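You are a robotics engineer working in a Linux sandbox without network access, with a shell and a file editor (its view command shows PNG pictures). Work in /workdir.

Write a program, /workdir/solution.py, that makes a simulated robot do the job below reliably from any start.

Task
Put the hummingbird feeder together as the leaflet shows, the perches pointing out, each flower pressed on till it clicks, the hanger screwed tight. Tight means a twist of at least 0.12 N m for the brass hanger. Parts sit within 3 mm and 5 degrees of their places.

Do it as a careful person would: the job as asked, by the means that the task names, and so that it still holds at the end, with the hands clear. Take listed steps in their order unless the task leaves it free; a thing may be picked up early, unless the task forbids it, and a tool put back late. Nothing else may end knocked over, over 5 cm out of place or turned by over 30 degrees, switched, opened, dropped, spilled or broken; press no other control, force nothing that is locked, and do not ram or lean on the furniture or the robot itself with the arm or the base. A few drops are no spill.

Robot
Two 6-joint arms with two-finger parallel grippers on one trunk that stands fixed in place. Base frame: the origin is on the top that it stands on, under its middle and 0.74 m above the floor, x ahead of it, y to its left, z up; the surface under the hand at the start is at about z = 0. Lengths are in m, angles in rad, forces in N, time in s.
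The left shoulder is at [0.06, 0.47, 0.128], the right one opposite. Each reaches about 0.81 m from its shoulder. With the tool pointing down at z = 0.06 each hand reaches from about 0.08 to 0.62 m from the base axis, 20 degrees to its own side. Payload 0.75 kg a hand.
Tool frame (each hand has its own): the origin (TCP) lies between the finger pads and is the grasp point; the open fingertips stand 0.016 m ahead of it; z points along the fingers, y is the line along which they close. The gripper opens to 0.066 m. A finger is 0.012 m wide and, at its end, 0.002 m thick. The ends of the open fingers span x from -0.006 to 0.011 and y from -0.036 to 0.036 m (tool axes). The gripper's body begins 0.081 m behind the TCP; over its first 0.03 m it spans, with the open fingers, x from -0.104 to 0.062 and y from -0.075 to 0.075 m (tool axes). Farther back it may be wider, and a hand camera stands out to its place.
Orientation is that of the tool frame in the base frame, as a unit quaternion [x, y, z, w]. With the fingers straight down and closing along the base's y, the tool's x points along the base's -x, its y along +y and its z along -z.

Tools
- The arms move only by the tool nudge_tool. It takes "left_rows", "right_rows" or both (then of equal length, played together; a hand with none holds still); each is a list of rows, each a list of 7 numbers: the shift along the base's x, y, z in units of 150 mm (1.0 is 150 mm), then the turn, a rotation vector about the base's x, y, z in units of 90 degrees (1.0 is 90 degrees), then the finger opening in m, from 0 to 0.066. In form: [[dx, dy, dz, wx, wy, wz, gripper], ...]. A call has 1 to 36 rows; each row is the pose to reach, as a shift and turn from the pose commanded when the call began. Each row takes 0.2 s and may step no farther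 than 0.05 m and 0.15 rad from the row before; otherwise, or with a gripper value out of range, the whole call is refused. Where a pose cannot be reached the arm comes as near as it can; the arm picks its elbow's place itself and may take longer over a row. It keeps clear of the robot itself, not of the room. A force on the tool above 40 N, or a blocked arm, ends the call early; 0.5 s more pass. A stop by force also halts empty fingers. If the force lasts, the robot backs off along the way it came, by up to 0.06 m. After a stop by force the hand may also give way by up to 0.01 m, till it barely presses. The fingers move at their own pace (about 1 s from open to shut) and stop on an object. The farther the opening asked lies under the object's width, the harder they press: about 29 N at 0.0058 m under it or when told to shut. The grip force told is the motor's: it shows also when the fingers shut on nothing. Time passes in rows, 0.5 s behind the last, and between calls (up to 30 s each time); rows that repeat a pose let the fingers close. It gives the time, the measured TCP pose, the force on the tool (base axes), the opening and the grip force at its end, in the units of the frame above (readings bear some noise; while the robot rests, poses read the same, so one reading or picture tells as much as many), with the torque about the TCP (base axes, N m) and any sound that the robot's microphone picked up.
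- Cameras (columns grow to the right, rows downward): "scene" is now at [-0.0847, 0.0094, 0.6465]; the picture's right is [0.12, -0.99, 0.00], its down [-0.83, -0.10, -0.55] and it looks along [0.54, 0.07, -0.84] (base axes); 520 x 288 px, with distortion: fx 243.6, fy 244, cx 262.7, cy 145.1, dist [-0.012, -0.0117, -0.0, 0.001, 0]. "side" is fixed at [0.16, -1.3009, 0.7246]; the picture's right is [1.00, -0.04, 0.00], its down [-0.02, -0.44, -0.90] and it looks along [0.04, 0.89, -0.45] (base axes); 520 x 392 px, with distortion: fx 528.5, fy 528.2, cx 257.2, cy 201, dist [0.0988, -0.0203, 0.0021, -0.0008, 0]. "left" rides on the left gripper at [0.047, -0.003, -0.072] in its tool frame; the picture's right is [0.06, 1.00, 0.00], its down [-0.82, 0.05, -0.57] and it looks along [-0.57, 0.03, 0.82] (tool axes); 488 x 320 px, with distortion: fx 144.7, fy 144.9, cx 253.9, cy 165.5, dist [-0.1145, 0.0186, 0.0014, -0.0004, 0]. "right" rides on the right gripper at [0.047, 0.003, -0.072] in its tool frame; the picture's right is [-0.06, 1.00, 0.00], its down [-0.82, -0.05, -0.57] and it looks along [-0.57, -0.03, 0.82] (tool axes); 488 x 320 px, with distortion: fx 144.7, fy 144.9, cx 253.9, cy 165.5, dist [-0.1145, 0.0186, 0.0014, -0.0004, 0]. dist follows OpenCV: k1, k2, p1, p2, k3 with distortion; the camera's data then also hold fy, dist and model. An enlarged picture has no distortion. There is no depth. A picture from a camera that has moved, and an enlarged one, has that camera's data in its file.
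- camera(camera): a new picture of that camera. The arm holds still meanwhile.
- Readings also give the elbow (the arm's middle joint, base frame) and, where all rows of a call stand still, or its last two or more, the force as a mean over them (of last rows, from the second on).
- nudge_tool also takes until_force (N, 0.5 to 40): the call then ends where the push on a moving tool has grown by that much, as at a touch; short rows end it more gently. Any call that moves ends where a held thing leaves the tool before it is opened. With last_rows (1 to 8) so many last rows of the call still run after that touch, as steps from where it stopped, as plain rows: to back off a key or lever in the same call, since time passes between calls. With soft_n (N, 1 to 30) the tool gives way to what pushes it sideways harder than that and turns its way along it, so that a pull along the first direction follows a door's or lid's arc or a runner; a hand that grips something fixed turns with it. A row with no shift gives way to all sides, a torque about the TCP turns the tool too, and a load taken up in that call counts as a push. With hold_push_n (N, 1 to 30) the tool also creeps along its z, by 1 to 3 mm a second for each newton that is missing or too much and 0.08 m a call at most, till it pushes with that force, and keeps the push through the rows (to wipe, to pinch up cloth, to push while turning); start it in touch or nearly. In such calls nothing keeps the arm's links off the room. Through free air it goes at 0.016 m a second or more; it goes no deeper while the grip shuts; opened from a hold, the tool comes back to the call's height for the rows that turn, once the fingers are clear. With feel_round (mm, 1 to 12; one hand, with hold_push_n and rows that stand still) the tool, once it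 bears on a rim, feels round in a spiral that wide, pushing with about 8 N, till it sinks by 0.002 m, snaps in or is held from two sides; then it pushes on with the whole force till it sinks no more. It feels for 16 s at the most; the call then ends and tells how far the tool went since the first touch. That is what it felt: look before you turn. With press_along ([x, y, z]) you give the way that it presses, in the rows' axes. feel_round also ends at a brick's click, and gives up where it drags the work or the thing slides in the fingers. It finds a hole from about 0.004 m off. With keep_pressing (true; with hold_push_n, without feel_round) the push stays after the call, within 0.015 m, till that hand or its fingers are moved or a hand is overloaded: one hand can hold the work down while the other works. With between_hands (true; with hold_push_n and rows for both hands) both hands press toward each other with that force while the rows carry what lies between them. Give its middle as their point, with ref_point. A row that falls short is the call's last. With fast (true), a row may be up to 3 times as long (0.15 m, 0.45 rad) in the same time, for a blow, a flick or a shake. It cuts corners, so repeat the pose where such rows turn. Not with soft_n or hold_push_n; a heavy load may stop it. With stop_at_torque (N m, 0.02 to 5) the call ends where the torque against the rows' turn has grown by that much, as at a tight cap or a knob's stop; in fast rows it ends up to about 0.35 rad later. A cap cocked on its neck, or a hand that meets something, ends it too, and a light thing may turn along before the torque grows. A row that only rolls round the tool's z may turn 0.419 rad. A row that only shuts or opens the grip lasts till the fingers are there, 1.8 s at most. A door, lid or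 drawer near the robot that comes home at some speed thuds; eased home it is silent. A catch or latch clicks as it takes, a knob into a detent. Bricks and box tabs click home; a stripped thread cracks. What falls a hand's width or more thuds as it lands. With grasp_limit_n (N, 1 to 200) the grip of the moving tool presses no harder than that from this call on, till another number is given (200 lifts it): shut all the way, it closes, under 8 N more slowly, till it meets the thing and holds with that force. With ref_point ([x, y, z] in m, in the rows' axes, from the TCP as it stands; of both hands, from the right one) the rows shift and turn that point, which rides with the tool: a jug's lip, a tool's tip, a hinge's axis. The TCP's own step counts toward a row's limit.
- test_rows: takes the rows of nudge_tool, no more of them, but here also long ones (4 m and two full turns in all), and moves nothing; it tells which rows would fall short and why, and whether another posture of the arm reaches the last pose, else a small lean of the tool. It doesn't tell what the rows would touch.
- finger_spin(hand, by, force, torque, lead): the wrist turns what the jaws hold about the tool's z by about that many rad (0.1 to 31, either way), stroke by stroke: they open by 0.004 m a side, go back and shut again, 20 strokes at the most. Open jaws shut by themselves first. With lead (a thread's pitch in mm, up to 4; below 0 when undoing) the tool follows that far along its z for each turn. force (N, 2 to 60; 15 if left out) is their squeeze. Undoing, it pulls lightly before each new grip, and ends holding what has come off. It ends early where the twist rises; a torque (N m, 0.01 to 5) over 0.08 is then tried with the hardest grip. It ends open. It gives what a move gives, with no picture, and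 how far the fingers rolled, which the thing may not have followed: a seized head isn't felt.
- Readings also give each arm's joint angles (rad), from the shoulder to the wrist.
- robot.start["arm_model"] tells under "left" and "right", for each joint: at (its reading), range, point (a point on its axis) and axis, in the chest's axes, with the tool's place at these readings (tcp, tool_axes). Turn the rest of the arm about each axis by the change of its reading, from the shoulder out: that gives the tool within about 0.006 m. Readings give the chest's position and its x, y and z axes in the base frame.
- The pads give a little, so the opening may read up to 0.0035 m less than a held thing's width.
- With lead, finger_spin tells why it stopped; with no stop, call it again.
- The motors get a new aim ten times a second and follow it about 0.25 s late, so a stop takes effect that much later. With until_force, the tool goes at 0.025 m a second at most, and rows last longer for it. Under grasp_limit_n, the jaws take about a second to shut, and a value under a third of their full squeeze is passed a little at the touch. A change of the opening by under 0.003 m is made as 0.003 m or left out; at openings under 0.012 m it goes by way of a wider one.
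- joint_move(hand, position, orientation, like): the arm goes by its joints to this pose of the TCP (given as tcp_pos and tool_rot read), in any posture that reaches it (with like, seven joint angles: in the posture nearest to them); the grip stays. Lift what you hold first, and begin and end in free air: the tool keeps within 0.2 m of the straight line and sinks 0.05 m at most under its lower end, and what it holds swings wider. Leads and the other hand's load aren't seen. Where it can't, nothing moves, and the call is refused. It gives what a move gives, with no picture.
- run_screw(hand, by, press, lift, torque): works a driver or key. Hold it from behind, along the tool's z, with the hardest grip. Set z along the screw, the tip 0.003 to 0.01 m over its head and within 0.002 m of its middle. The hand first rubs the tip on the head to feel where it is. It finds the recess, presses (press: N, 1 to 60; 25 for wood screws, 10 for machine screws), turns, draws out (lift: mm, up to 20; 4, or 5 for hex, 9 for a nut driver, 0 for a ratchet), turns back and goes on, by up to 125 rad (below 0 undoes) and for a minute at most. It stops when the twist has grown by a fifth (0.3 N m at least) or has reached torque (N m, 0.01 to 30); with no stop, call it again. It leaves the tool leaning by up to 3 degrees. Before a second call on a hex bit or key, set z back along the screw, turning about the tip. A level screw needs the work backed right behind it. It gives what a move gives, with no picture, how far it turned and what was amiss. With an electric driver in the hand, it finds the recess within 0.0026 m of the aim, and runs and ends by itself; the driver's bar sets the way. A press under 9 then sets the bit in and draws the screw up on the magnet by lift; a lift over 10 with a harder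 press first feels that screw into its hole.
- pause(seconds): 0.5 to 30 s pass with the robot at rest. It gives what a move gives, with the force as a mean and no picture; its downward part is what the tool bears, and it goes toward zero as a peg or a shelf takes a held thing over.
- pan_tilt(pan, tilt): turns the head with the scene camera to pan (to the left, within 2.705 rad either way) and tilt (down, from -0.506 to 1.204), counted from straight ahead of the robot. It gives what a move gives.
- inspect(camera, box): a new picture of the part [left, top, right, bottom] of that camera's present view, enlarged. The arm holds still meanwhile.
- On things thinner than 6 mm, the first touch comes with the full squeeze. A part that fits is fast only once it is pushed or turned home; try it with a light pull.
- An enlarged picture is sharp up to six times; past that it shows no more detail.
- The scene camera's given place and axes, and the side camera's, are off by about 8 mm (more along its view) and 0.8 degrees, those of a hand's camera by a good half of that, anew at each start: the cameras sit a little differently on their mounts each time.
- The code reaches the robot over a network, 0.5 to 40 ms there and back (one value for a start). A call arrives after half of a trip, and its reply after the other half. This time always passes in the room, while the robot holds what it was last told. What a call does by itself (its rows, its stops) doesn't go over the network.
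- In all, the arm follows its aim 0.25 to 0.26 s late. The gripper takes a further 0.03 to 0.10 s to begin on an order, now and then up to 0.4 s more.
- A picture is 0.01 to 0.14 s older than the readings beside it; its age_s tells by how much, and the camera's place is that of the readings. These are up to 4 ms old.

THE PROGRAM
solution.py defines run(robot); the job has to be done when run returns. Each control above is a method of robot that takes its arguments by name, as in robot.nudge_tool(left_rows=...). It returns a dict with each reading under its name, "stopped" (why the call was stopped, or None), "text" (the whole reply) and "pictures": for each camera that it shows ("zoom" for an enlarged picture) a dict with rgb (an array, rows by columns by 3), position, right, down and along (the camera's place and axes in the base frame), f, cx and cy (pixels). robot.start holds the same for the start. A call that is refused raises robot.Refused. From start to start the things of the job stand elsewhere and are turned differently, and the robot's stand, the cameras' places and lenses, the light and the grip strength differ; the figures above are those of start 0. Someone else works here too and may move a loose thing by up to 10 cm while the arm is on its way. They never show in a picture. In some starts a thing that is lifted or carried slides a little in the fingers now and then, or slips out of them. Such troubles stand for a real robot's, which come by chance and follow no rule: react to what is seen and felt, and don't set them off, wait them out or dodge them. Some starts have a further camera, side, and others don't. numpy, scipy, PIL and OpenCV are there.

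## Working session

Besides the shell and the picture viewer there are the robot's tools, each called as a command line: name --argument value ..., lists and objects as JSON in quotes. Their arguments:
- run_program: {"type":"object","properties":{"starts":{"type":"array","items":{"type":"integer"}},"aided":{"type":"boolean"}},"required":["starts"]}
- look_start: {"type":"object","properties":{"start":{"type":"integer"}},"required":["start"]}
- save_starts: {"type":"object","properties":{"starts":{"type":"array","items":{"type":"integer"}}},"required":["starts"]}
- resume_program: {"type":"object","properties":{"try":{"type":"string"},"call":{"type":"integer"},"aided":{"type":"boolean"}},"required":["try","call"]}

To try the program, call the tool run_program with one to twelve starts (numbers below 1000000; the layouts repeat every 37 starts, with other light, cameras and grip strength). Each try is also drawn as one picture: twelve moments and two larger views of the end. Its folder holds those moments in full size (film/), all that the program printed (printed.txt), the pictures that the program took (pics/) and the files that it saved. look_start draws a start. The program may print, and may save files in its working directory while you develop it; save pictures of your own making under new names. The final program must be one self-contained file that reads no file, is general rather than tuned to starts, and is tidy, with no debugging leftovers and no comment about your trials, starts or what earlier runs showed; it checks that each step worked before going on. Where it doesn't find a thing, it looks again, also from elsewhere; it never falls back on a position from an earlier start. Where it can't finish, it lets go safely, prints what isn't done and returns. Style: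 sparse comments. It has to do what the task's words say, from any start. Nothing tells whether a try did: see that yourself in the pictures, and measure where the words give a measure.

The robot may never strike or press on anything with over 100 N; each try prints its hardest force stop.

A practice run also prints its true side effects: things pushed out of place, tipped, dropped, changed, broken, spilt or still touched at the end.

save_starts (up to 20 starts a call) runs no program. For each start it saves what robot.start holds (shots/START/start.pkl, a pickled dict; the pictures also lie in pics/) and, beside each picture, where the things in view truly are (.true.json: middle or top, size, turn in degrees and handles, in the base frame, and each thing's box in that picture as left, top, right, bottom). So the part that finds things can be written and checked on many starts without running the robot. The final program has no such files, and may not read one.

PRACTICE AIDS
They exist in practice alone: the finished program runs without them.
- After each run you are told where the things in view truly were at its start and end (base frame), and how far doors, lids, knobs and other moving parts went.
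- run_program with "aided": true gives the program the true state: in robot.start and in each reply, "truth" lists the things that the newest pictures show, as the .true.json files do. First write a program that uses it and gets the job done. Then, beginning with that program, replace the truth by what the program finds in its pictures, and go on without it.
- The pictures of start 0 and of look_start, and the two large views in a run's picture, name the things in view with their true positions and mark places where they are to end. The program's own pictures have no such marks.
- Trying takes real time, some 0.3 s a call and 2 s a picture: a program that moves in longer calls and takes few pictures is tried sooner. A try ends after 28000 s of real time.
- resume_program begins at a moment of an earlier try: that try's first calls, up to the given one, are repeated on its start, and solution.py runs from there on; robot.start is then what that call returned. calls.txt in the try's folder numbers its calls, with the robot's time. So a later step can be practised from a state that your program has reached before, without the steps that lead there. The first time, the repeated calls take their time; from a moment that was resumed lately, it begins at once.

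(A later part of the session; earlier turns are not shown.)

run_program --starts '[17,20,23,24,25,26,27,28,29,30]' --aided true

```text
start 17: the program ran to its end; ended at 1308 s after 1042 calls; force stops 0; side effects: none; picture: runs/042_start17/film.png
truly, at the start (base frame, m): nectar basin middle [0.244, 0.008, 0.047], turned 85.0 degrees; feeder perch middle [0.151, 0.188, 0.014], turned -134.0 degrees; feeder perch middle [0.275, 0.258, 0.018], turned -104.0 degrees; feeder perch middle [0.194, 0.355, 0.018], turned 97.0 degrees; feeder perch middle [0.258, 0.126, 0.012], turned -170.0 degrees; basin gasket middle [0.391, 0.214, 0.015], turned -90.0 degrees; feeder cover middle [0.45, -0.309, 0.025], turned -179.0 degrees; bee guard middle [0.408, -0.194, 0.023], turned -4.0 degrees; bee guard middle [0.294, -0.428, 0.006], turned -127.0 degrees; bee guard middle [0.398, -0.126, 0.013], turned 145.0 degrees; bee guard middle [0.275, -0.124, 0.006], turned -178.0 degrees; ant moat middle [0.387, 0.332, 0.023], turned 154.0 degrees; feeder flower middle [0.161, -0.127, 0.014], turned -158.0 degrees; feeder flower middle [0.229, -0.111, 0.011], turned -32.0 degrees; feeder flower middle [0.135, -0.246, 0.011], turned 0.0 degrees; feeder flower middle [0.134, -0.341, 0.014], turned 94.0 degrees
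truly, at the end (base frame, m): nectar basin middle [0.246, -0.009, 0.047], turned 94.0 degrees; feeder perch middle [0.319, -0.072, 0.016], turned -41.0 degrees; feeder perch middle [0.31, 0.064, 0.016], turned 49.0 degrees; feeder perch middle [0.174, 0.054, 0.016], turned 139.0 degrees; feeder perch middle [0.183, -0.082, 0.016], turned -131.0 degrees; basin gasket middle [0.246, -0.009, 0.027], turned -177.0 degrees; feeder cover middle [0.247, -0.009, 0.043], turned -176.0 degrees; bee guard middle [0.216, -0.043, 0.042], turned 34.0 degrees; bee guard middle [0.276, 0.025, 0.042], turned -54.0 degrees; bee guard middle [0.281, -0.039, 0.042], turned 35.0 degrees; bee guard middle [0.212, 0.021, 0.042], turned -36.0 degrees; ant moat middle [0.247, -0.009, 0.073], turned 155.0 degrees; feeder flower middle [0.212, 0.021, 0.048], turned 82.0 degrees; feeder flower middle [0.216, -0.044, 0.048], turned -133.0 degrees; feeder flower middle [0.277, 0.026, 0.048], turned -80.0 degrees; feeder flower middle [0.281, -0.039, 0.048], turned 43.0 degrees
Trying again: the bee guard is not where it was
Trying again: the right arm was stopped: it fell short
No flower sits well on the seat.
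Done: the feeder is together and the hanger is tight.
RESULT real 2057 s

start 20: the program ran to its end; ended at 1314 s after 1073 calls; force stops 0; side effects: none; picture: runs/042_start20/film.png
truly, at the start (base frame, m): nectar basin middle [0.209, -0.027, 0.047], turned 56.0 degrees; feeder perch middle [0.264, 0.123, 0.013], turned -132.0 degrees; feeder perch middle [0.176, 0.351, 0.018], turned 134.0 degrees; feeder perch middle [0.268, 0.193, 0.018], turned 90.0 degrees; feeder perch middle [0.224, 0.258, 0.018], turned 35.0 degrees; basin gasket middle [0.391, 0.214, 0.015], turned -90.0 degrees; feeder cover middle [0.38, -0.25, 0.027], turned -90.0 degrees; bee guard middle [0.357, -0.151, 0.023], turned -156.0 degrees; bee guard middle [0.283, -0.176, 0.023], turned -14.0 degrees; bee guard middle [0.351, -0.354, 0.023], turned -5.0 degrees; bee guard middle [0.415, -0.147, 0.023], turned 171.0 degrees; ant moat middle [0.34, 0.351, 0.023], turned -10.0 degrees; feeder flower middle [0.197, -0.163, 0.021], turned -90.0 degrees; feeder flower middle [0.118, -0.175, 0.011], turned -78.0 degrees; feeder flower middle [0.103, -0.281, 0.011], turned -104.0 degrees; feeder flower middle [0.216, -0.288, 0.021], turned -16.0 degrees
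truly, at the end (base frame, m): nectar basin middle [0.173, -0.012, 0.047], turned 82.0 degrees; feeder perch middle [0.231, -0.089, 0.016], turned -53.0 degrees; feeder perch middle [0.116, 0.066, 0.016], turned 127.0 degrees; feeder perch middle [0.096, -0.069, 0.016], turned -143.0 degrees; feeder perch middle [0.251, 0.046, 0.016], turned 37.0 degrees; basin gasket middle [0.173, -0.012, 0.027], turned 157.0 degrees; feeder cover middle [0.174, -0.012, 0.043], turned -98.0 degrees; bee guard middle [0.146, 0.025, 0.042], turned -77.0 degrees; bee guard middle [0.136, -0.039, 0.042], turned 173.0 degrees; bee guard middle [0.201, -0.048, 0.042], turned -42.0 degrees; bee guard middle [0.21, 0.016, 0.042], turned 175.0 degrees; ant moat middle [0.173, -0.011, 0.073], turned -21.0 degrees; feeder flower middle [0.201, -0.048, 0.048], turned -179.0 degrees; feeder flower middle [0.136, -0.039, 0.048], turned 60.0 degrees; feeder flower middle [0.146, 0.025, 0.048], turned -74.0 degrees; feeder flower middle [0.21, 0.016, 0.048], turned -48.0 degrees
Trying again: the perch does not go onto its seat
Trying again: no flower is in sight
Done: the feeder is together and the hanger is tight.
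RESULT real 2022 s

start 23: the program ran to its end; ended at 1076 s after 913 calls; force stops 0; side effects: none; picture: runs/042_start23/film.png
truly, at the start (base frame, m): nectar basin middle [0.237, 0.012, 0.047], turned -10.0 degrees; feeder perch middle [0.157, 0.197, 0.015], turned -137.0 degrees; feeder perch middle [0.211, 0.354, 0.018], turned 107.0 degrees; feeder perch middle [0.268, 0.193, 0.018], turned 90.0 degrees; feeder perch middle [0.265, 0.285, 0.018], turned -77.0 degrees; basin gasket middle [0.391, 0.214, 0.015], turned -90.0 degrees; feeder cover middle [0.399, -0.351, 0.026], turned 108.0 degrees; bee guard middle [0.269, -0.156, 0.023], turned 128.0 degrees; bee guard middle [0.341, -0.13, 0.013], turned -128.0 degrees; bee guard middle [0.265, -0.275, 0.024], turned -90.0 degrees; bee guard middle [0.265, -0.325, 0.024], turned -90.0 degrees; ant moat middle [0.355, 0.332, 0.023], turned -90.0 degrees; feeder flower middle [0.206, -0.211, 0.021], turned -126.0 degrees; feeder flower middle [0.142, -0.181, 0.011], turned 103.0 degrees; feeder flower middle [0.234, -0.377, 0.011], turned 165.0 degrees; feeder flower middle [0.103, -0.299, 0.011], turned -46.0 degrees
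truly, at the end (base frame, m): nectar basin middle [0.174, 0.01, 0.047], turned 6.0 degrees; feeder perch middle [0.113, -0.064, 0.016], turned -129.0 degrees; feeder perch middle [0.235, 0.085, 0.016], turned 51.0 degrees; feeder perch middle [0.249, -0.051, 0.016], turned -39.0 degrees; feeder perch middle [0.099, 0.071, 0.016], turned 141.0 degrees; basin gasket middle [0.174, 0.01, 0.027], turned 156.0 degrees; feeder cover middle [0.174, 0.01, 0.043], turned 95.0 degrees; bee guard middle [0.203, 0.045, 0.042], turned 122.0 degrees; bee guard middle [0.138, 0.039, 0.042], turned -103.0 degrees; bee guard middle [0.209, -0.019, 0.042], turned -150.0 degrees; bee guard middle [0.145, -0.025, 0.042], turned 7.0 degrees; ant moat middle [0.174, 0.01, 0.073], turned -91.0 degrees; feeder flower middle [0.145, -0.025, 0.048], turned 30.0 degrees; feeder flower middle [0.21, -0.019, 0.048], turned 96.0 degrees; feeder flower middle [0.138, 0.039, 0.048], turned -130.0 degrees; feeder flower middle [0.203, 0.046, 0.048], turned -78.0 degrees
Done: the feeder is together and the hanger is tight.
RESULT real 1711 s

start 24: the program ran to its end; ended at 1248 s after 1011 calls; force stops 0; side effects: none; picture: runs/042_start24/film.png
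truly, at the start (base frame, m): nectar basin middle [0.34, 0.1, 0.047], turned 65.0 degrees; feeder perch middle [0.234, 0.234, 0.016], turned -89.0 degrees; feeder perch middle [0.251, 0.342, 0.018], turned 41.0 degrees; feeder perch middle [0.158, 0.283, 0.016], turned 13.0 degrees; feeder perch middle [0.274, 0.413, 0.018], turned 95.0 degrees; basin gasket middle [0.391, 0.314, 0.015], turned -90.0 degrees; feeder cover middle [0.437, -0.219, 0.025], turned -89.0 degrees; bee guard middle [0.323, -0.219, 0.023], turned 33.0 degrees; bee guard middle [0.399, -0.032, 0.013], turned 125.0 degrees; bee guard middle [0.265, -0.031, 0.013], turned -33.0 degrees; bee guard middle [0.281, -0.164, 0.023], turned -58.0 degrees; ant moat middle [0.355, 0.432, 0.023], turned -90.0 degrees; feeder flower middle [0.103, -0.002, 0.011], turned 68.0 degrees; feeder flower middle [0.187, 0.016, 0.011], turned 120.0 degrees; feeder flower middle [0.188, -0.283, 0.014], turned 42.0 degrees; feeder flower middle [0.119, -0.286, 0.011], turned -35.0 degrees
truly, at the end (base frame, m): nectar basin middle [0.335, 0.1, 0.047], turned 103.0 degrees; feeder perch middle [0.253, 0.151, 0.016], turned 148.0 degrees; feeder perch middle [0.284, 0.018, 0.016], turned -122.0 degrees; feeder perch middle [0.386, 0.181, 0.016], turned 58.0 degrees; feeder perch middle [0.416, 0.048, 0.016], turned -32.0 degrees; basin gasket middle [0.335, 0.1, 0.027], turned -64.0 degrees; feeder cover middle [0.335, 0.099, 0.043], turned 13.0 degrees; bee guard middle [0.31, 0.061, 0.042], turned -137.0 degrees; bee guard middle [0.36, 0.138, 0.042], turned -170.0 degrees; bee guard middle [0.373, 0.076, 0.042], turned 103.0 degrees; bee guard middle [0.296, 0.124, 0.042], turned 109.0 degrees; ant moat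 middle [0.335, 0.099, 0.073], turned -92.0 degrees; feeder flower middle [0.359, 0.139, 0.048], turned 151.0 degrees; feeder flower middle [0.31, 0.061, 0.048], turned 133.0 degrees; feeder flower middle [0.374, 0.075, 0.048], turned -92.0 degrees; feeder flower middle [0.296, 0.124, 0.048], turned 109.0 degrees
Trying again: the perch is not where it was
No cover sits well on the seat.
Done: the feeder is together and the hanger is tight.
RESULT real 1973 s

start 25: the program ran to its end; ended at 1387 s after 1061 calls; force stops 0; side effects: none; picture: runs/042_start25/film.png
truly, at the start (base frame, m): nectar basin middle [0.217, 0.134, 0.047], turned 170.0 degrees; feeder perch middle [0.179, 0.324, 0.018], turned -75.0 degrees; feeder perch middle [0.193, 0.383, 0.018], turned 90.0 degrees; feeder perch middle [0.25, 0.28, 0.018], turned -67.0 degrees; feeder perch middle [0.268, 0.413, 0.018], turned 118.0 degrees; basin gasket middle [0.391, 0.314, 0.015], turned -90.0 degrees; feeder cover middle [0.38, -0.15, 0.027], turned -90.0 degrees; bee guard middle [0.245, -0.051, 0.023], turned -104.0 degrees; bee guard middle [0.247, -0.116, 0.023], turned 177.0 degrees; bee guard middle [0.346, -0.024, 0.006], turned -178.0 degrees; bee guard middle [0.298, -0.149, 0.023], turned -14.0 degrees; ant moat middle [0.34, 0.446, 0.023], turned -2.0 degrees; feeder flower middle [0.152, -0.092, 0.011], turned -117.0 degrees; feeder flower middle [0.145, -0.003, 0.011], turned -104.0 degrees; feeder flower middle [0.227, -0.224, 0.021], turned 20.0 degrees; feeder flower middle [0.116, -0.282, 0.011], turned 72.0 degrees
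truly, at the end (base frame, m): nectar basin middle [0.277, 0.109, 0.047], turned 177.0 degrees; feeder perch middle [0.342, 0.037, 0.016], turned -48.0 degrees; feeder perch middle [0.206, 0.044, 0.016], turned -138.0 degrees; feeder perch middle [0.348, 0.174, 0.016], turned 42.0 degrees; feeder perch middle [0.212, 0.18, 0.016], turned 132.0 degrees; basin gasket middle [0.277, 0.108, 0.027], turned 152.0 degrees; feeder cover middle [0.277, 0.109, 0.043], turned -93.0 degrees; bee guard middle [0.308, 0.075, 0.042], turned 102.0 degrees; bee guard middle [0.243, 0.078, 0.042], turned 55.0 degrees; bee guard middle [0.246, 0.143, 0.042], turned -72.0 degrees; bee guard middle [0.311, 0.139, 0.042], turned 53.0 degrees; ant moat middle [0.277, 0.109, 0.073], turned -3.0 degrees; feeder flower middle [0.243, 0.078, 0.048], turned 21.0 degrees; feeder flower middle [0.311, 0.14, 0.048], turned -129.0 degrees; feeder flower middle [0.308, 0.075, 0.048], turned -136.0 degrees; feeder flower middle [0.246, 0.143, 0.048], turned -149.0 degrees
Done: the feeder is together and the hanger is tight.
RESULT real 2198 s

start 26: the program ran to its end; ended at 1205 s after 982 calls; force stops 0; side effects: none; picture: runs/042_start26/film.png
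truly, at the start (base frame, m): nectar basin middle [0.275, 0.0, 0.047], turned -90.0 degrees; feeder perch middle [0.152, 0.21, 0.014], turned -127.0 degrees; feeder perch middle [0.173, 0.352, 0.018], turned -94.0 degrees; feeder perch middle [0.222, 0.13, 0.013], turned 171.0 degrees; feeder perch middle [0.244, 0.282, 0.018], turned 31.0 degrees; basin gasket middle [0.391, 0.214, 0.015], turned -90.0 degrees; feeder cover middle [0.38, -0.25, 0.027], turned -90.0 degrees; bee guard middle [0.24, -0.196, 0.023], turned 70.0 degrees; bee guard middle [0.35, -0.124, 0.013], turned -87.0 degrees; bee guard middle [0.3, -0.347, 0.023], turned -62.0 degrees; bee guard middle [0.425, -0.152, 0.023], turned -137.0 degrees; ant moat middle [0.355, 0.332, 0.023], turned -90.0 degrees; feeder flower middle [0.106, -0.112, 0.011], turned 64.0 degrees; feeder flower middle [0.213, -0.109, 0.011], turned -89.0 degrees; feeder flower middle [0.168, -0.282, 0.021], turned -13.0 degrees; feeder flower middle [0.248, -0.292, 0.021], turned 96.0 degrees
truly, at the end (base frame, m): nectar basin middle [0.216, 0.03, 0.047], turned -95.0 degrees; feeder perch middle [0.141, -0.032, 0.016], turned -140.0 degrees; feeder perch middle [0.154, 0.104, 0.016], turned 130.0 degrees; feeder perch middle [0.29, 0.091, 0.016], turned 40.0 degrees; feeder perch middle [0.277, -0.045, 0.016], turned -50.0 degrees; basin gasket middle [0.216, 0.03, 0.027], turned 143.0 degrees; feeder cover middle [0.215, 0.03, 0.043], turned -95.0 degrees; bee guard middle [0.187, 0.065, 0.042], turned 130.0 degrees; bee guard middle [0.18, 0.001, 0.042], turned 24.0 degrees; bee guard middle [0.245, -0.006, 0.042], turned -127.0 degrees; bee guard middle [0.251, 0.059, 0.042], turned -156.0 degrees; ant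 moat middle [0.216, 0.03, 0.073], turned -100.0 degrees; feeder flower middle [0.186, 0.065, 0.048], turned 121.0 degrees; feeder flower middle [0.245, -0.006, 0.048], turned -176.0 degrees; feeder flower middle [0.18, 0.0, 0.048], turned 136.0 degrees; feeder flower middle [0.251, 0.059, 0.048], turned -80.0 degrees
Trying again: the right arm was stopped: stopped in row 4 (right hand): the held thing left the tool; the commanded pose is now the measured one
No perch sits well on the seat.
Done: the feeder is together and the hanger is tight.
RESULT real 2041 s

start 27: the program ran to its end; ended at 1409 s after 1135 calls; force stops 0; side effects: none; picture: runs/042_start27/film.png
truly, at the start (base frame, m): nectar basin middle [0.28, 0.01, 0.047], turned 58.0 degrees; feeder perch middle [0.186, 0.177, 0.018], turned -108.0 degrees; feeder perch middle [0.151, 0.291, 0.015], turned 107.0 degrees; feeder perch middle [0.268, 0.193, 0.018], turned 90.0 degrees; feeder perch middle [0.382, 0.332, 0.018], turned -167.0 degrees; basin gasket middle [0.391, 0.214, 0.015], turned -90.0 degrees; feeder cover middle [0.38, -0.25, 0.027], turned -90.0 degrees; bee guard middle [0.367, -0.129, 0.007], turned 107.0 degrees; bee guard middle [0.342, -0.119, 0.007], turned -130.0 degrees; bee guard middle [0.275, -0.262, 0.023], turned -139.0 degrees; bee guard middle [0.339, -0.347, 0.023], turned 66.0 degrees; ant moat middle [0.261, 0.352, 0.023], turned -64.0 degrees; feeder flower middle [0.146, -0.054, 0.011], turned 2.0 degrees; feeder flower middle [0.115, -0.138, 0.011], turned 39.0 degrees; feeder flower middle [0.106, -0.305, 0.011], turned -48.0 degrees; feeder flower middle [0.129, -0.246, 0.011], turned 79.0 degrees
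truly, at the end (base frame, m): nectar basin middle [0.252, -0.013, 0.047], turned 8.0 degrees; feeder perch middle [0.329, -0.071, 0.016], turned -37.0 degrees; feeder perch middle [0.175, 0.046, 0.016], turned 143.0 degrees; feeder perch middle [0.311, 0.064, 0.016], turned 53.0 degrees; feeder perch middle [0.193, -0.089, 0.016], turned -127.0 degrees; basin gasket middle [0.252, -0.012, 0.027], turned 170.0 degrees; feeder cover middle [0.253, -0.013, 0.043], turned -83.0 degrees; bee guard middle [0.28, 0.023, 0.042], turned -79.0 degrees; bee guard middle [0.216, 0.015, 0.042], turned 61.0 degrees; bee guard middle [0.289, -0.04, 0.042], turned 160.0 degrees; bee guard middle [0.225, -0.049, 0.042], turned -104.0 degrees; ant moat middle [0.253, -0.013, 0.073], turned -77.0 degrees; feeder flower middle [0.28, 0.024, 0.048], turned 103.0 degrees; feeder flower middle [0.224, -0.049, 0.048], turned 176.0 degrees; feeder flower middle [0.216, 0.015, 0.048], turned -14.0 degrees; feeder flower middle [0.289, -0.041, 0.048], turned 11.0 degrees
Trying again: the perch is not where it was
Trying again: the fingers do not get round the bee guard
Trying again: the fingers do not get round the bee guard
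Trying again: the right arm was stopped: it fell short
Trying again: the fingers do not get round the bee guard
Trying again: the fingers do not get round the bee guard
Trying again: the fingers do not get round the bee guard
Trying again: the fingers do not get round the bee guard
Done: the feeder is together and the hanger is tight.
RESULT real 2062 s

start 28: the program ran to its end; ended at 1346 s after 1069 calls; force stops 1, the hardest at 40 N; side effects: none; picture: runs/042_start28/film.png
truly, at the start (base frame, m): nectar basin middle [0.337, 0.008, 0.047], turned -157.0 degrees; feeder perch middle [0.156, 0.198, 0.015], turned 164.0 degrees; feeder perch middle [0.207, 0.354, 0.018], turned 136.0 degrees; feeder perch middle [0.268, 0.193, 0.018], turned 90.0 degrees; feeder perch middle [0.268, 0.283, 0.018], turned 90.0 degrees; basin gasket middle [0.391, 0.214, 0.015], turned -90.0 degrees; feeder cover middle [0.38, -0.25, 0.027], turned -90.0 degrees; bee guard middle [0.441, -0.143, 0.023], turned -97.0 degrees; bee guard middle [0.29, -0.144, 0.023], turned -47.0 degrees; bee guard middle [0.282, -0.331, 0.023], turned 22.0 degrees; bee guard middle [0.24, -0.13, 0.013], turned -175.0 degrees; ant moat middle [0.355, 0.332, 0.023], turned -90.0 degrees; feeder flower middle [0.184, -0.11, 0.014], turned -1.0 degrees; feeder flower middle [0.161, -0.062, 0.011], turned 146.0 degrees; feeder flower middle [0.218, -0.282, 0.021], turned 1.0 degrees; feeder flower middle [0.223, -0.332, 0.021], turned -177.0 degrees
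truly, at the end (base frame, m): nectar basin middle [0.306, 0.013, 0.047], turned -177.0 degrees; feeder perch middle [0.234, 0.077, 0.016], turned 138.0 degrees; feeder perch middle [0.241, -0.058, 0.016], turned -132.0 degrees; feeder perch middle [0.378, -0.052, 0.016], turned -42.0 degrees; feeder perch middle [0.37, 0.085, 0.016], turned 48.0 degrees; basin gasket middle [0.306, 0.013, 0.027], turned 42.0 degrees; feeder cover middle [0.306, 0.013, 0.043], turned -87.0 degrees; bee guard middle [0.337, 0.047, 0.042], turned -66.0 degrees; bee guard middle [0.272, 0.043, 0.042], turned 107.0 degrees; bee guard middle [0.34, -0.017, 0.042], turned -7.0 degrees; bee guard middle [0.276, -0.021, 0.042], turned -117.0 degrees; ant moat middle [0.307, 0.013, 0.073], turned -87.0 degrees; feeder flower middle [0.272, 0.044, 0.048], turned 39.0 degrees; feeder flower middle [0.275, -0.021, 0.048], turned -87.0 degrees; feeder flower middle [0.34, -0.018, 0.048], turned -66.0 degrees; feeder flower middle [0.337, 0.047, 0.048], turned 0.0 degrees
No gasket sits well on the seat.
No gasket sits well on the seat.
Trying again: the basin is not where it was
Trying again: the basin is not where it was
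Done: the feeder is together and the hanger is tight.
RESULT real 2227 s

start 29: the program ran to its end; ended at 1196 s after 974 calls; force stops 0; side effects: none; picture: runs/042_start29/film.png
truly, at the start (base frame, m): nectar basin middle [0.26, -0.023, 0.047], turned 80.0 degrees; feeder perch middle [0.157, 0.182, 0.013], turned -73.0 degrees; feeder perch middle [0.274, 0.188, 0.018], turned 107.0 degrees; feeder perch middle [0.158, 0.347, 0.016], turned -10.0 degrees; feeder perch middle [0.15, 0.249, 0.012], turned -94.0 degrees; basin gasket middle [0.391, 0.214, 0.015], turned -90.0 degrees; feeder cover middle [0.373, -0.338, 0.027], turned -3.0 degrees; bee guard middle [0.433, -0.207, 0.023], turned -120.0 degrees; bee guard middle [0.302, -0.145, 0.023], turned -51.0 degrees; bee guard middle [0.354, -0.196, 0.023], turned 34.0 degrees; bee guard middle [0.341, -0.122, 0.006], turned 12.0 degrees; ant moat middle [0.385, 0.341, 0.023], turned -79.0 degrees; feeder flower middle [0.139, -0.149, 0.011], turned -116.0 degrees; feeder flower middle [0.126, -0.091, 0.011], turned -120.0 degrees; feeder flower middle [0.13, -0.251, 0.011], turned 128.0 degrees; feeder flower middle [0.223, -0.382, 0.014], turned -26.0 degrees
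truly, at the end (base frame, m): nectar basin middle [0.27, 0.002, 0.047], turned 93.0 degrees; feeder perch middle [0.342, -0.062, 0.016], turned -42.0 degrees; feeder perch middle [0.199, 0.067, 0.016], turned 138.0 degrees; feeder perch middle [0.335, 0.074, 0.016], turned 48.0 degrees; feeder perch middle [0.206, -0.07, 0.016], turned -132.0 degrees; basin gasket middle [0.27, 0.002, 0.027], turned 151.0 degrees; feeder cover middle [0.271, 0.003, 0.043], turned 3.0 degrees; bee guard middle [0.301, 0.036, 0.042], turned -91.0 degrees; bee guard middle [0.24, -0.032, 0.042], turned 126.0 degrees; bee guard middle [0.304, -0.029, 0.042], turned -16.0 degrees; bee guard middle [0.237, 0.032, 0.042], turned 150.0 degrees; ant moat middle [0.271, 0.002, 0.073], turned -75.0 degrees; feeder flower middle [0.305, -0.029, 0.048], turned -123.0 degrees; feeder flower middle [0.236, 0.033, 0.048], turned -64.0 degrees; feeder flower middle [0.301, 0.036, 0.048], turned 153.0 degrees; feeder flower middle [0.24, -0.032, 0.048], turned 96.0 degrees
Done: the feeder is together and the hanger is tight.
RESULT real 1904 s

start 30: the program ran to its end; ended at 1059 s after 921 calls; force stops 0; side effects: none; picture: runs/042_start30/film.png
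truly, at the start (base frame, m): nectar basin middle [0.304, -0.011, 0.047], turned 88.0 degrees; feeder perch middle [0.226, 0.135, 0.018], turned -30.0 degrees; feeder perch middle [0.149, 0.242, 0.013], turned -77.0 degrees; feeder perch middle [0.234, 0.343, 0.018], turned 40.0 degrees; feeder perch middle [0.274, 0.228, 0.018], turned -79.0 degrees; basin gasket middle [0.387, 0.2, 0.015], turned -91.0 degrees; feeder cover middle [0.38, -0.25, 0.027], turned -90.0 degrees; bee guard middle [0.312, -0.124, 0.013], turned 22.0 degrees; bee guard middle [0.236, -0.132, 0.013], turned 122.0 degrees; bee guard middle [0.28, -0.236, 0.023], turned 115.0 degrees; bee guard middle [0.262, -0.346, 0.023], turned 180.0 degrees; ant moat middle [0.353, 0.318, 0.023], turned -91.0 degrees; feeder flower middle [0.131, -0.152, 0.014], turned -91.0 degrees; feeder flower middle [0.159, -0.105, 0.011], turned 168.0 degrees; feeder flower middle [0.121, -0.291, 0.011], turned -13.0 degrees; feeder flower middle [0.203, -0.299, 0.021], turned -174.0 degrees
truly, at the end (base frame, m): nectar basin middle [0.179, 0.006, 0.047], turned 79.0 degrees; feeder perch middle [0.099, -0.048, 0.016], turned -146.0 degrees; feeder perch middle [0.124, 0.085, 0.016], turned 124.0 degrees; feeder perch middle [0.232, -0.074, 0.016], turned -56.0 degrees; feeder perch middle [0.258, 0.06, 0.016], turned 34.0 degrees; basin gasket middle [0.178, 0.005, 0.027], turned 169.0 degrees; feeder cover middle [0.179, 0.006, 0.043], turned -101.0 degrees; bee guard middle [0.141, -0.02, 0.042], turned 143.0 degrees; bee guard middle [0.153, 0.043, 0.042], turned 115.0 degrees; bee guard middle [0.205, -0.032, 0.042], turned 75.0 degrees; bee guard middle [0.217, 0.031, 0.042], turned -178.0 degrees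; ant moat middle [0.179, 0.006, 0.073], turned -91.0 degrees; feeder flower middle [0.204, -0.032, 0.048], turned -131.0 degrees; feeder flower middle [0.217, 0.032, 0.048], turned 151.0 degrees; feeder flower middle [0.153, 0.044, 0.048], turned -5.0 degrees; feeder flower middle [0.141, -0.02, 0.048], turned -59.0 degrees
Done: the feeder is together and the hanger is tight.
RESULT real 1673 s
```

```bash
cd /workdir; sed -n '/CHECKPOINT perch/,/CHECKPOINT gasket/p' runs/042_start28/log.txt | cut -c1-250; grep -B6 -A3 "passed its limit" runs/042_start28/log.txt | cut -c1-250 | head -30
```

```text
[ 269   355] CHECKPOINT perch call 269 t 354.9
[ 274   355]   feeder #63 score 0.98/0.75 share 1.00 [279.1  33.9  10.6] tilt 1@141 yaw 52
[ 274   355] survey #64
[ 278   361] identify gasket #65 #66 score 0.89/0.98 share 1.00 [385.1 221.6   9.1] tilt 0@-98 yaw -1 TRUE [391. 214.  15.] [0.01, 0.021] 0
[ 278   361]   grasp left lay width 7.3 pitch 0 tilt 0 side 142 skew [0. 0. 0.] tests 7
[ 280   364]   follow gasket #67 score 0.93/0.97 share 0.78 [-0.9  0.3 -0.3 -0.5  0.2  0.1]
[ 286   371]   picked gap 6.5 force 21.8
[ 286   371]   vantage [ 0.  0. 86.] tilt 0 side 196 at [264.4  94.4  41. ]
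[ 288   374]   held #68 score 0.97/1.00 share 0.67 hold moved [ 0.1 -0.3  1. ] [ 0.3 -0.   1.8]
[ 289   374]   feeder #69 score 0.96/0.65 share 0.62 [-0.7  1.1 -0.9 -0.5 -0.1 -0.1]
[ 294   381]   lower [ 0.9 -1.  14.2] [ 0.  -0.3 13.1] ![-0.5 -0.9  7.2]F2 ![-0.1 -0.7  4.9]F6
[ 297   384]   seat ![-0.5  2.2  5.1]F-1 ![-0.5  2.8  0.9]F4 ![-0.2  2.5  0.9]F5
[ 302   389]   feeder #70 score 0.74/0.58 share 0.71 [ 0.9 -2.7  1.3  0.  -0.3  0.4]
[ 302   389]   follow gasket #71 score 1.00/0.83 share 0.97 [-0.1  1.1  3.6  2.6  1.9  0.1]
No gasket sits well on the seat.
[ 302   389]   confirm gasket False real 488
[ 306   395] identify gasket #72 #73 score 0.96/0.92 share 1.00 [282.   28.   23.3] tilt 2@-10 yaw -6 TRUE [284.  23.  30.] [0.021, 0.04] 3
[ 308   398]   feeder #74 score 0.85/0.63 share 0.65 [-1.3 -0.6 -1.5  0.4  0.4 -0.1]
[ 308   398]   follow gasket #75 score 1.00/0.86 share 0.98 [-1.1  0.4  5.4  0.6  2.9 -0.4]
No gasket sits well on the seat.
[ 308   398]   confirm gasket False real 499
[ 308   398]   grasp left lay width 7.3 pitch 0 tilt 2 side 125 skew [0. 0. 0.] tests 7
[ 310   402]   follow gasket #76 score 0.53/0.56 share 0.78 [-1.7 -0.9 -3.1 -1.5  1.6  4.6]
[ 319   411]   picked gap 6.1000000000000005 force 21.9
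[ 319   411]   vantage [ 0.  0. 86.] tilt 0 side 195 at [268.7  93.1  42.5]
[ 321   415]   held #77 score 0.94/0.96 share 0.67 hold moved [-0.4 -0.5 -4.9] [ 0.2 -1.6 -0.8]
[ 322   415]   feeder #78 score 0.11/0.09 share 0.57 [-0.9 -3.4  2.7 -0.  -0.1 -1.6]
[ 323   415]   feeder #79 score 0.24/0.14 share 0.66 [284.4  23.3  -0.8] tilt 0@-154 yaw 13
Trying again: the basin is not where it was
[ 330   428]   set down [246.8 238.2  19.2] tilt 1@142 yaw 14
[ 337   436] identify gasket #80 #81 score 0.95/0.85 share 1.00 [245.5 235.5  31.2] tilt 0@-123 yaw 53 TRUE [251. 231.  37.] [0.032, 0.043] 0
[ 337   436]   grasp left lay width 7.3 pitch 0 tilt 0 side 132 skew [0. 0. 0.] tests 7
[ 339   440]   follow gasket #82 score 0.94/0.69 share 0.79 [ 0.4 -0.8 -0.6  0.   0.1 -8.5]
[ 344   446]   picked gap 6.5 force 23.6
[ 344   446]   vantage [ 0.  0. 86.] tilt 0 side 50 at [230.3  69.1  40.6]
[ 346   450]   held #83 score 0.98/0.88 share 0.65 hold moved [ 0.   0.1 -0.3] [-0.2 -0.  -1.5]
[ 347   450]   feeder #84 score 0.06/0.10 share 0.51 [ -8.6 -10.7  16.2  -0.   -0.1  -7.9]
[ 348   450]   feeder #85 score 0.13/0.13 share 0.56 [278.7  13.9  24.2] tilt 0@87 yaw 34
[ 348   450]   feeder #86 score 0.40/0.31 share 0.42 [231.  240.6 -10. ] tilt 0@115 yaw 77
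Trying again: the basin is not where it was
[ 352   462]    >> nudge_tool stopped in row 6 (left hand): the force on the tool passed its limit at 40 N (the readings are from after the stop); the commanded pose is now the measured one
[ 353   463]    SHORT stopped in row 6 (le wanted [113.    3.3 225.4   3.1  81.9   4.6] q [113.2  -2.6 223.5   2.8  84.6   4.9] slack 277
[ 362   469]   feeder #87 score 0.87/0.71 share 1.00 [208.9 294.4  18.2] tilt 1@168 yaw 72
[ 362   469] survey #88
[ 364   474] no guess gasket [321.4 146.4] #89
[ 368   478] identify gasket #90 #91 score 0.93/0.93 share 1.00 [243.6 240.9  38.5] tilt 27@-63 yaw 12 TRUE [251. 233.  44.] [-0.005, 0.093] 27
[ 370   480]   feeder #92 score 0.69/0.52 share 0.29 [-6.2  2.   8.7  0.2  0.2  0.5]
[ 370   480]   follow perch #93 score 0.65/0.68 share 0.89 [ 0.5 -0.3  0.1  0.1  3.   0.4]
[ 372   484]   grasp left lay width 7.3 pitch 0 tilt 27 side 117 skew [0. 0. 0.] tests 8
[ 374   486]   follow gasket #94 score 0.99/0.88 share 0.79 [-1.  -0.1 -1.2 -0.1  0.7 -5.4]
[ 379   492]   picked gap 6.1000000000000005 force 14.5
[ 380   492]   vantage [ 0.  0. 86.] tilt 0 side 200 at [185.5 352.7  51.7]
[ 382   497]   held #95 score 0.98/0.97 share 0.67 hold moved [ 0.  -0.2 -0.1] [ 0.1 -0.1  0.6]
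[ 383   497]   feeder #96 score 0.95/0.65 share 0.73 [-0.2  1.6 -0.8 -0.2 -0.1  0.3]
[ 391   506]   lower [-1.8 -0.8 14.1] [-0.9 -0.3 13.2] [-0.1 -0.1 13.5] ![-0.3  0.2  8. ]F2 ![-0.4  0.4  3.4]F2
[ 394   509]   seat ![-1.1  2.6  5.2]F0 ![-1.2  2.8  0.5]F7 ![-0.9  2.6  0.4]F10
[ 401   516]   feeder #97 score 0.85/0.57 share 0.69 [ 2.4  0.8 -0.3  0.1 -0.1  0.1]
[ 401   516]   follow gasket #98 score 1.00/0.79 share 0.97 [ 1.4 -0.   2.3  0.5  0.7 -0.5]
[ 401   516]   confirm gasket True real 687
[ 403   520] CHECKPOINT gasket call 403 t 520.1
[ 344   446]   vantage [ 0.  0. 86.] tilt 0 side 50 at [230.3  69.1  40.6]
[ 346   450]   held #83 score 0.98/0.88 share 0.65 hold moved [ 0.   0.1 -0.3] [-0.2 -0.  -1.5]
[ 347   450]   feeder #84 score 0.06/0.10 share 0.51 [ -8.6 -10.7  16.2  -0.   -0.1  -7.9]
[ 348   450]   feeder #85 score 0.13/0.13 share 0.56 [278.7  13.9  24.2] tilt 0@87 yaw 34
[ 348   450]   feeder #86 score 0.40/0.31 share 0.42 [231.  240.6 -10. ] tilt 0@115 yaw 77
Trying again: the basin is not where it was
[ 352   462]    >> nudge_tool stopped in row 6 (left hand): the force on the tool passed its limit at 40 N (the readings are from after the stop); the commanded pose is now the measured one
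[ 353   463]    SHORT stopped in row 6 (le wanted [113.    3.3 225.4   3.1  81.9   4.6] q [113.2  -2.6 223.5   2.8  84.6   4.9] slack 277
[ 362   469]   feeder #87 score 0.87/0.71 share 1.00 [208.9 294.4  18.2] tilt 1@168 yaw 72
[ 362   469] survey #88
```

```bash
cd /workdir && grep -B4 "Trying" runs/042_start27/log.txt | grep -v "survey\|feeder #\|^--" | cut -c1-200; for s in 17 20 24 26; do echo == $s; grep -B5 -E "Trying|^No " runs/042_start$s/log.txt | cut -c1-240 | grep -v "survey\|^--"; done
```

```text
[ 106   131] identify perch #29 #30 score 0.93/0.87 share 1.00 [155.3 277.3   9.5] tilt 15@176 yaw 106 TRUE [151. 291.  15.] [0.0, 0.03] 14
[ 108   133]   grasp left lay width 14.7 pitch 0 tilt 15 side 108 skew [0. 0. 0.] tests 3
[ 111   136]   follow perch #31 score 0.03/0.18 share 1.00 [ 0.7 -0.3  0.1  0.5  0.2 -5.4]
Trying again: the perch is not where it was
[ 403   483]   confirm bee guard True real 628
[ 408   492] identify bee guard #97 #98 score 0.93/0.65 share 1.00 [ 352.8 -128.7    6.3] tilt 78@4 yaw -52 TRUE [ 367. -129.    7.] [-0.006, 0.02] 78
[ 410   494]   grasp right lay width 14.9 pitch 48 tilt 30 side 4 skew [0. 0. 0.] tests 12
[ 412   498]   follow bee guard #99 score 0.76/0.78 share 1.00 [ 1.6 -0.1  0.7  0.6 -1.3  0. ]
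Trying again: the fingers do not get round the bee guard
[ 432   521] identify bee guard #102 #103 score 0.97/0.75 share 1.00 [ 353.  -128.4    5.5] tilt 78@4 yaw -18 TRUE [ 367. -129.    7.] [-0.006, 0.02] 78
[ 434   523]   grasp right lay width 14.9 pitch 48 tilt 30 side 4 skew [0. 0. 0.] tests 13
[ 437   529]   follow bee guard #104 score 0.79/0.78 share 1.00 [ 0.9 -1.3  0.4 -0.8 -1.8  0.2]
Trying again: the fingers do not get round the bee guard
[ 505   615]   lower [ 0.1 -0.4 21.3] [ 0.   0.1 20.5] [-0.2  0.2 18.9] ![-0.9  0.5 14.2]F3 ![-1.   0.6 10.1]F2
[ 509   619]    >> nudge_tool right hand out of reach, approached as far as the arm can: row 1 (row 1: the arm would meet the robot's body; short by 0.006 m and 0.017 rad)
[ 509   619]    SHORT it fell short wanted [ 159.    75.2  129.6  -87.2  140.6 -117.1] q [ 159.8   71.9  128.1  -88.6  141.  -117.7] slack 76
[ 509   619]   seat ![-0.8  0.5  7.3]F1 ![-0.7  0.3  2.6]F4 ![-0.8  0.3  2.4]F7
Trying again: the right arm was stopped: it fell short
[ 553   671] no guess bee guard [188.2 -97.8] #128
[ 557   677] identify bee guard #129 #130 score 0.95/0.69 share 1.00 [ 352.7 -128.9    6.2] tilt 79@5 yaw -21 TRUE [ 367. -129.    7.] [-0.006, 0.02] 78
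[ 557   677]   grasp right lying width 8.4 pitch 96 tilt 17 side 5 skew [0. 0. 0.] tests 28
[ 559   683]   follow bee guard #131 score 0.98/0.53 share 1.00 [ 1.1 -0.4 -0.1  1.6  0.4 -1.2]
Trying again: the fingers do not get round the bee guard
[ 582   715] no guess bee guard [ 602.2 -249.3] #138
[ 586   721] identify bee guard #139 #140 score 0.94/0.71 share 1.00 [ 352.5 -128.9    6.5] tilt 79@5 yaw -37 TRUE [ 367. -129.    7.] [-0.006, 0.02] 78
[ 586   721]   grasp right lay width 14.9 pitch 48 tilt 31 side 5 skew [0. 0. 0.] tests 30
[ 588   726]   follow bee guard #141 score 0.92/0.76 share 1.00 [ 1.6  0.2  0.9  0.9 -1.8 -0.1]
Trying again: the fingers do not get round the bee guard
[ 610   752] no guess bee guard [156.7 431.7] #145
[ 616   762] identify bee guard #146 #147 score 1.02/0.68 share 1.00 [ 352.9 -128.5    6.4] tilt 79@5 yaw 36 TRUE [ 367. -129.    7.] [-0.006, 0.02] 78
[ 616   762]   grasp right lying width 8.4 pitch 96 tilt 17 side 5 skew [0. 0. 0.] tests 32
[ 618   768]   follow bee guard #148 score 0.92/0.58 share 1.00 [ 0.5 -1.2 -0.4  1.3  0.4 -0.3]
Trying again: the fingers do not get round the bee guard
[ 635   788] no guess bee guard [293.2  46.2] #152
[ 640   799] identify bee guard #153 #154 score 0.92/0.72 share 1.00 [ 352.9 -128.3    5.3] tilt 78@4 yaw -9 TRUE [ 367. -129.    7.] [-0.006, 0.02] 78
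[ 640   799]   grasp right lay width 14.9 pitch 48 tilt 30 side 184 skew [0. 0. 0.] tests 32
[ 642   804]   follow bee guard #155 score 0.95/0.54 share 1.00 [ 1.   1.2  1.   0.7  0.2 -0.2]
Trying again: the fingers do not get round the bee guard
== 17
[ 304   377]   feeder #74 score 0.94/0.71 share 1.00 [248.   10.9   4.7] tilt 0@128 yaw 42
[ 308   384] identify bee guard #76 #77 score 1.22/0.86 share 1.00 [ 408.9 -192.6   10.2] tilt 1@-164 yaw 4 TRUE [ 408. -194.   23.] [0.01, 0.035] 0
[ 308   384]   grasp right lay width 14.9 pitch 0 tilt 1 side 211 skew [0. 0. 0.] tests 8
[ 310   387]   follow bee guard #78 score -0.25/0.04 share 1.00 [ 1.8  7.5 -0.1  0.1  0.2  0.1]
Trying again: the bee guard is not where it was
[ 484   610]    >> nudge_tool stopped in row 4 (right hand): it sank and bears again, or is held from two sides; the commanded pose is now the measured one
[ 485   611]   lower [-0.6  0.1 20.1] [-0.5  0.5 19.4] [ 0.9 -0.  18.6] [ 1.1 -1.4 17.7] [ 0.9 -2.2 18.1] ![-0.7 -0.9 16.8]F2 ![-1.1  0.7 14.7]F5 ![-1.4  0.7 14.2]F8 FELT[-1.7  0.6  1.3] gap 13.2
[ 487   613]    >> nudge_tool right hand out of reach, approached as far as the arm can: row 1 (row 1: the arm would meet the robot's body; short by 0.012 m and 0.035 rad)
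[ 488   614]    SHORT it fell short wanted [ 161.1   72.1  135.5  -95.4  121.8 -116.6] q [ 160.8   69.1  133.3  -96.6  122.7 -118.3] slack 85
[ 488   614]   seat ![-1.9  1.6  3.3]F7
Trying again: the right arm was stopped: it fell short
[ 542   678]   seat ![0.5 0.9 0.7]F24
[ 549   693]   feeder #122 score 0.08/0.14 share 0.63 [-4.8  3.6 -3.2  0.1  0.2 -2.7]
[ 550   693]   feeder #123 score 0.85/0.88 share 0.89 [255.1  -6.1  -1.6] tilt 0@-10 yaw 50
[ 550   693]   feeder #124 score 0.85/0.88 share 0.89 [255.2  -6.1  -1.6] tilt 0@-9 yaw 50
[ 550   693]   follow flower #125 score 0.15/0.65 share 0.77 [-2.3 -0.  -0.   1.   1.5 -2.4]
No flower sits well on the seat.
== 20
[ 175   204]   confirm perch True real 244
[ 179   212] identify perch #47 #48 score 0.93/0.87 share 1.00 [265.4 181.4   8.8] tilt 0@-42 yaw 90 TRUE [268. 193.  18.] [0.01, 0.026] 0
[ 181   214]   grasp left lay width 14.7 pitch 0 tilt 0 side -90 skew [0. 0. 0.] tests 13
[ 183   220]   follow perch #49 score 0.95/0.90 share 0.87 [-0.2 -0.3  0.4 -0.   0.5 -0.2]
[ 188   226]   picked gap 14.0 force 32.7
Trying again: the perch does not go onto its seat
[ 620   729]   follow flower #140 score 1.00/0.78 share 1.00 [ 0.4  1.6  1.7  4.  -2.7  0.3]
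[ 620   729]   confirm flower True real 1012
[ 626   733]   feeder #141 score 0.97/0.85 share 1.00 [174.8 -17.3   8.4] tilt 0@95 yaw 39
[ 639   752] no guess flower [ 218.4 -277.1] #143
Trying again: no flower is in sight
== 24
[  98   117]   feeder #27 score 0.98/0.66 share 1.00 [331.6  88.9   3.7] tilt 0@159 yaw -33
[ 104   126] identify perch #29 #30 score 0.98/0.93 share 1.00 [150.8 281.5   3.9] tilt 25@-171 yaw 13 TRUE [158. 283.  16.] [0.0, 0.032] 24
[ 106   129]   grasp left lay width 14.7 pitch 12 tilt 13 side 192 skew [0. 0. 0.] tests 3
[ 109   134]   follow perch #31 score 0.02/0.15 share 0.89 [ 1.6  0.2 -0.7 -2.8 -0.2 -7.2]
Trying again: the perch is not where it was
[ 328   409]    >> nudge_tool stopped in row 4 (right hand): it sank and bears again, or is held from two sides; the commanded pose is now the measured one
[ 329   410]   lower [-0.7  1.2 29.5] [-1.   0.3 27.6] [-0.4  1.  30. ] [ 0.4 -0.2 27.6] ![ 0.3 -1.1 23.5]F2 ![ 0.2 -0.4 22.5]F2 ![ 1.5  2.1 23.8]F3 FELT[ 1.2  0.6 -0.5] gap 31.0
[ 330   411]   seat ![ 1.4  0.7 -0.6]F1
[ 335   416]   feeder #79 score 0.89/0.68 share 0.58 [ 1.1  2.2 -1.1 -0.2  0.   0.7]
[ 335   416]   follow cover #80 score 0.94/0.59 share 1.00 [ 0.2  0.1  0.8 -0.4 -0.2 -5.4]
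No cover sits well on the seat.
== 26
[ 302   376]   grasp right lay width 32 pitch 0 tilt 1 side 213 skew [0. 0. 0.] tests 4
[ 304   379]   follow cover #78 score 1.00/0.95 share 0.82 [-0.1 -0.3 -0.2  0.4 -0.   0.1]
[ 310   386]   picked gap 31.3 force 32.6
[ 311   388]    >> nudge_tool stopped in row 4 (right hand): the held thing left the tool; the commanded pose is now the measured one
[ 312   388]    SHORT stopped in row 4 (ri wanted [125.6  57.7 106.4   0.6 153.   66.6] q [ 71.9  16.7 166.8   0.1 132.5  15.1] slack 40
Trying again: the right arm was stopped: stopped in row 4 (right hand): the held thing left the tool; the commanded pose is now the measured one
[ 947  1146] no guess perch [ 514.7 -200.3] #193
[ 950  1158]    slow guesses 8.7
[ 952  1169] identify perch #194 #195 score 0.98/0.84 share 1.00 [285.7  86.    8.3] tilt 3@55 yaw 43 TRUE [290.  91.  16.] [0.007, 0.025] 2
[ 954  1172]   feeder #196 score 0.93/0.79 share 0.29 [-0.9  0.3 -0.5  0.3  0.4 -0.1]
[ 954  1172]   follow perch #197 score 0.94/0.86 share 0.93 [-0.3 -1.2  0.2 -1.3  0.9  0.4]
No perch sits well on the seat.
```

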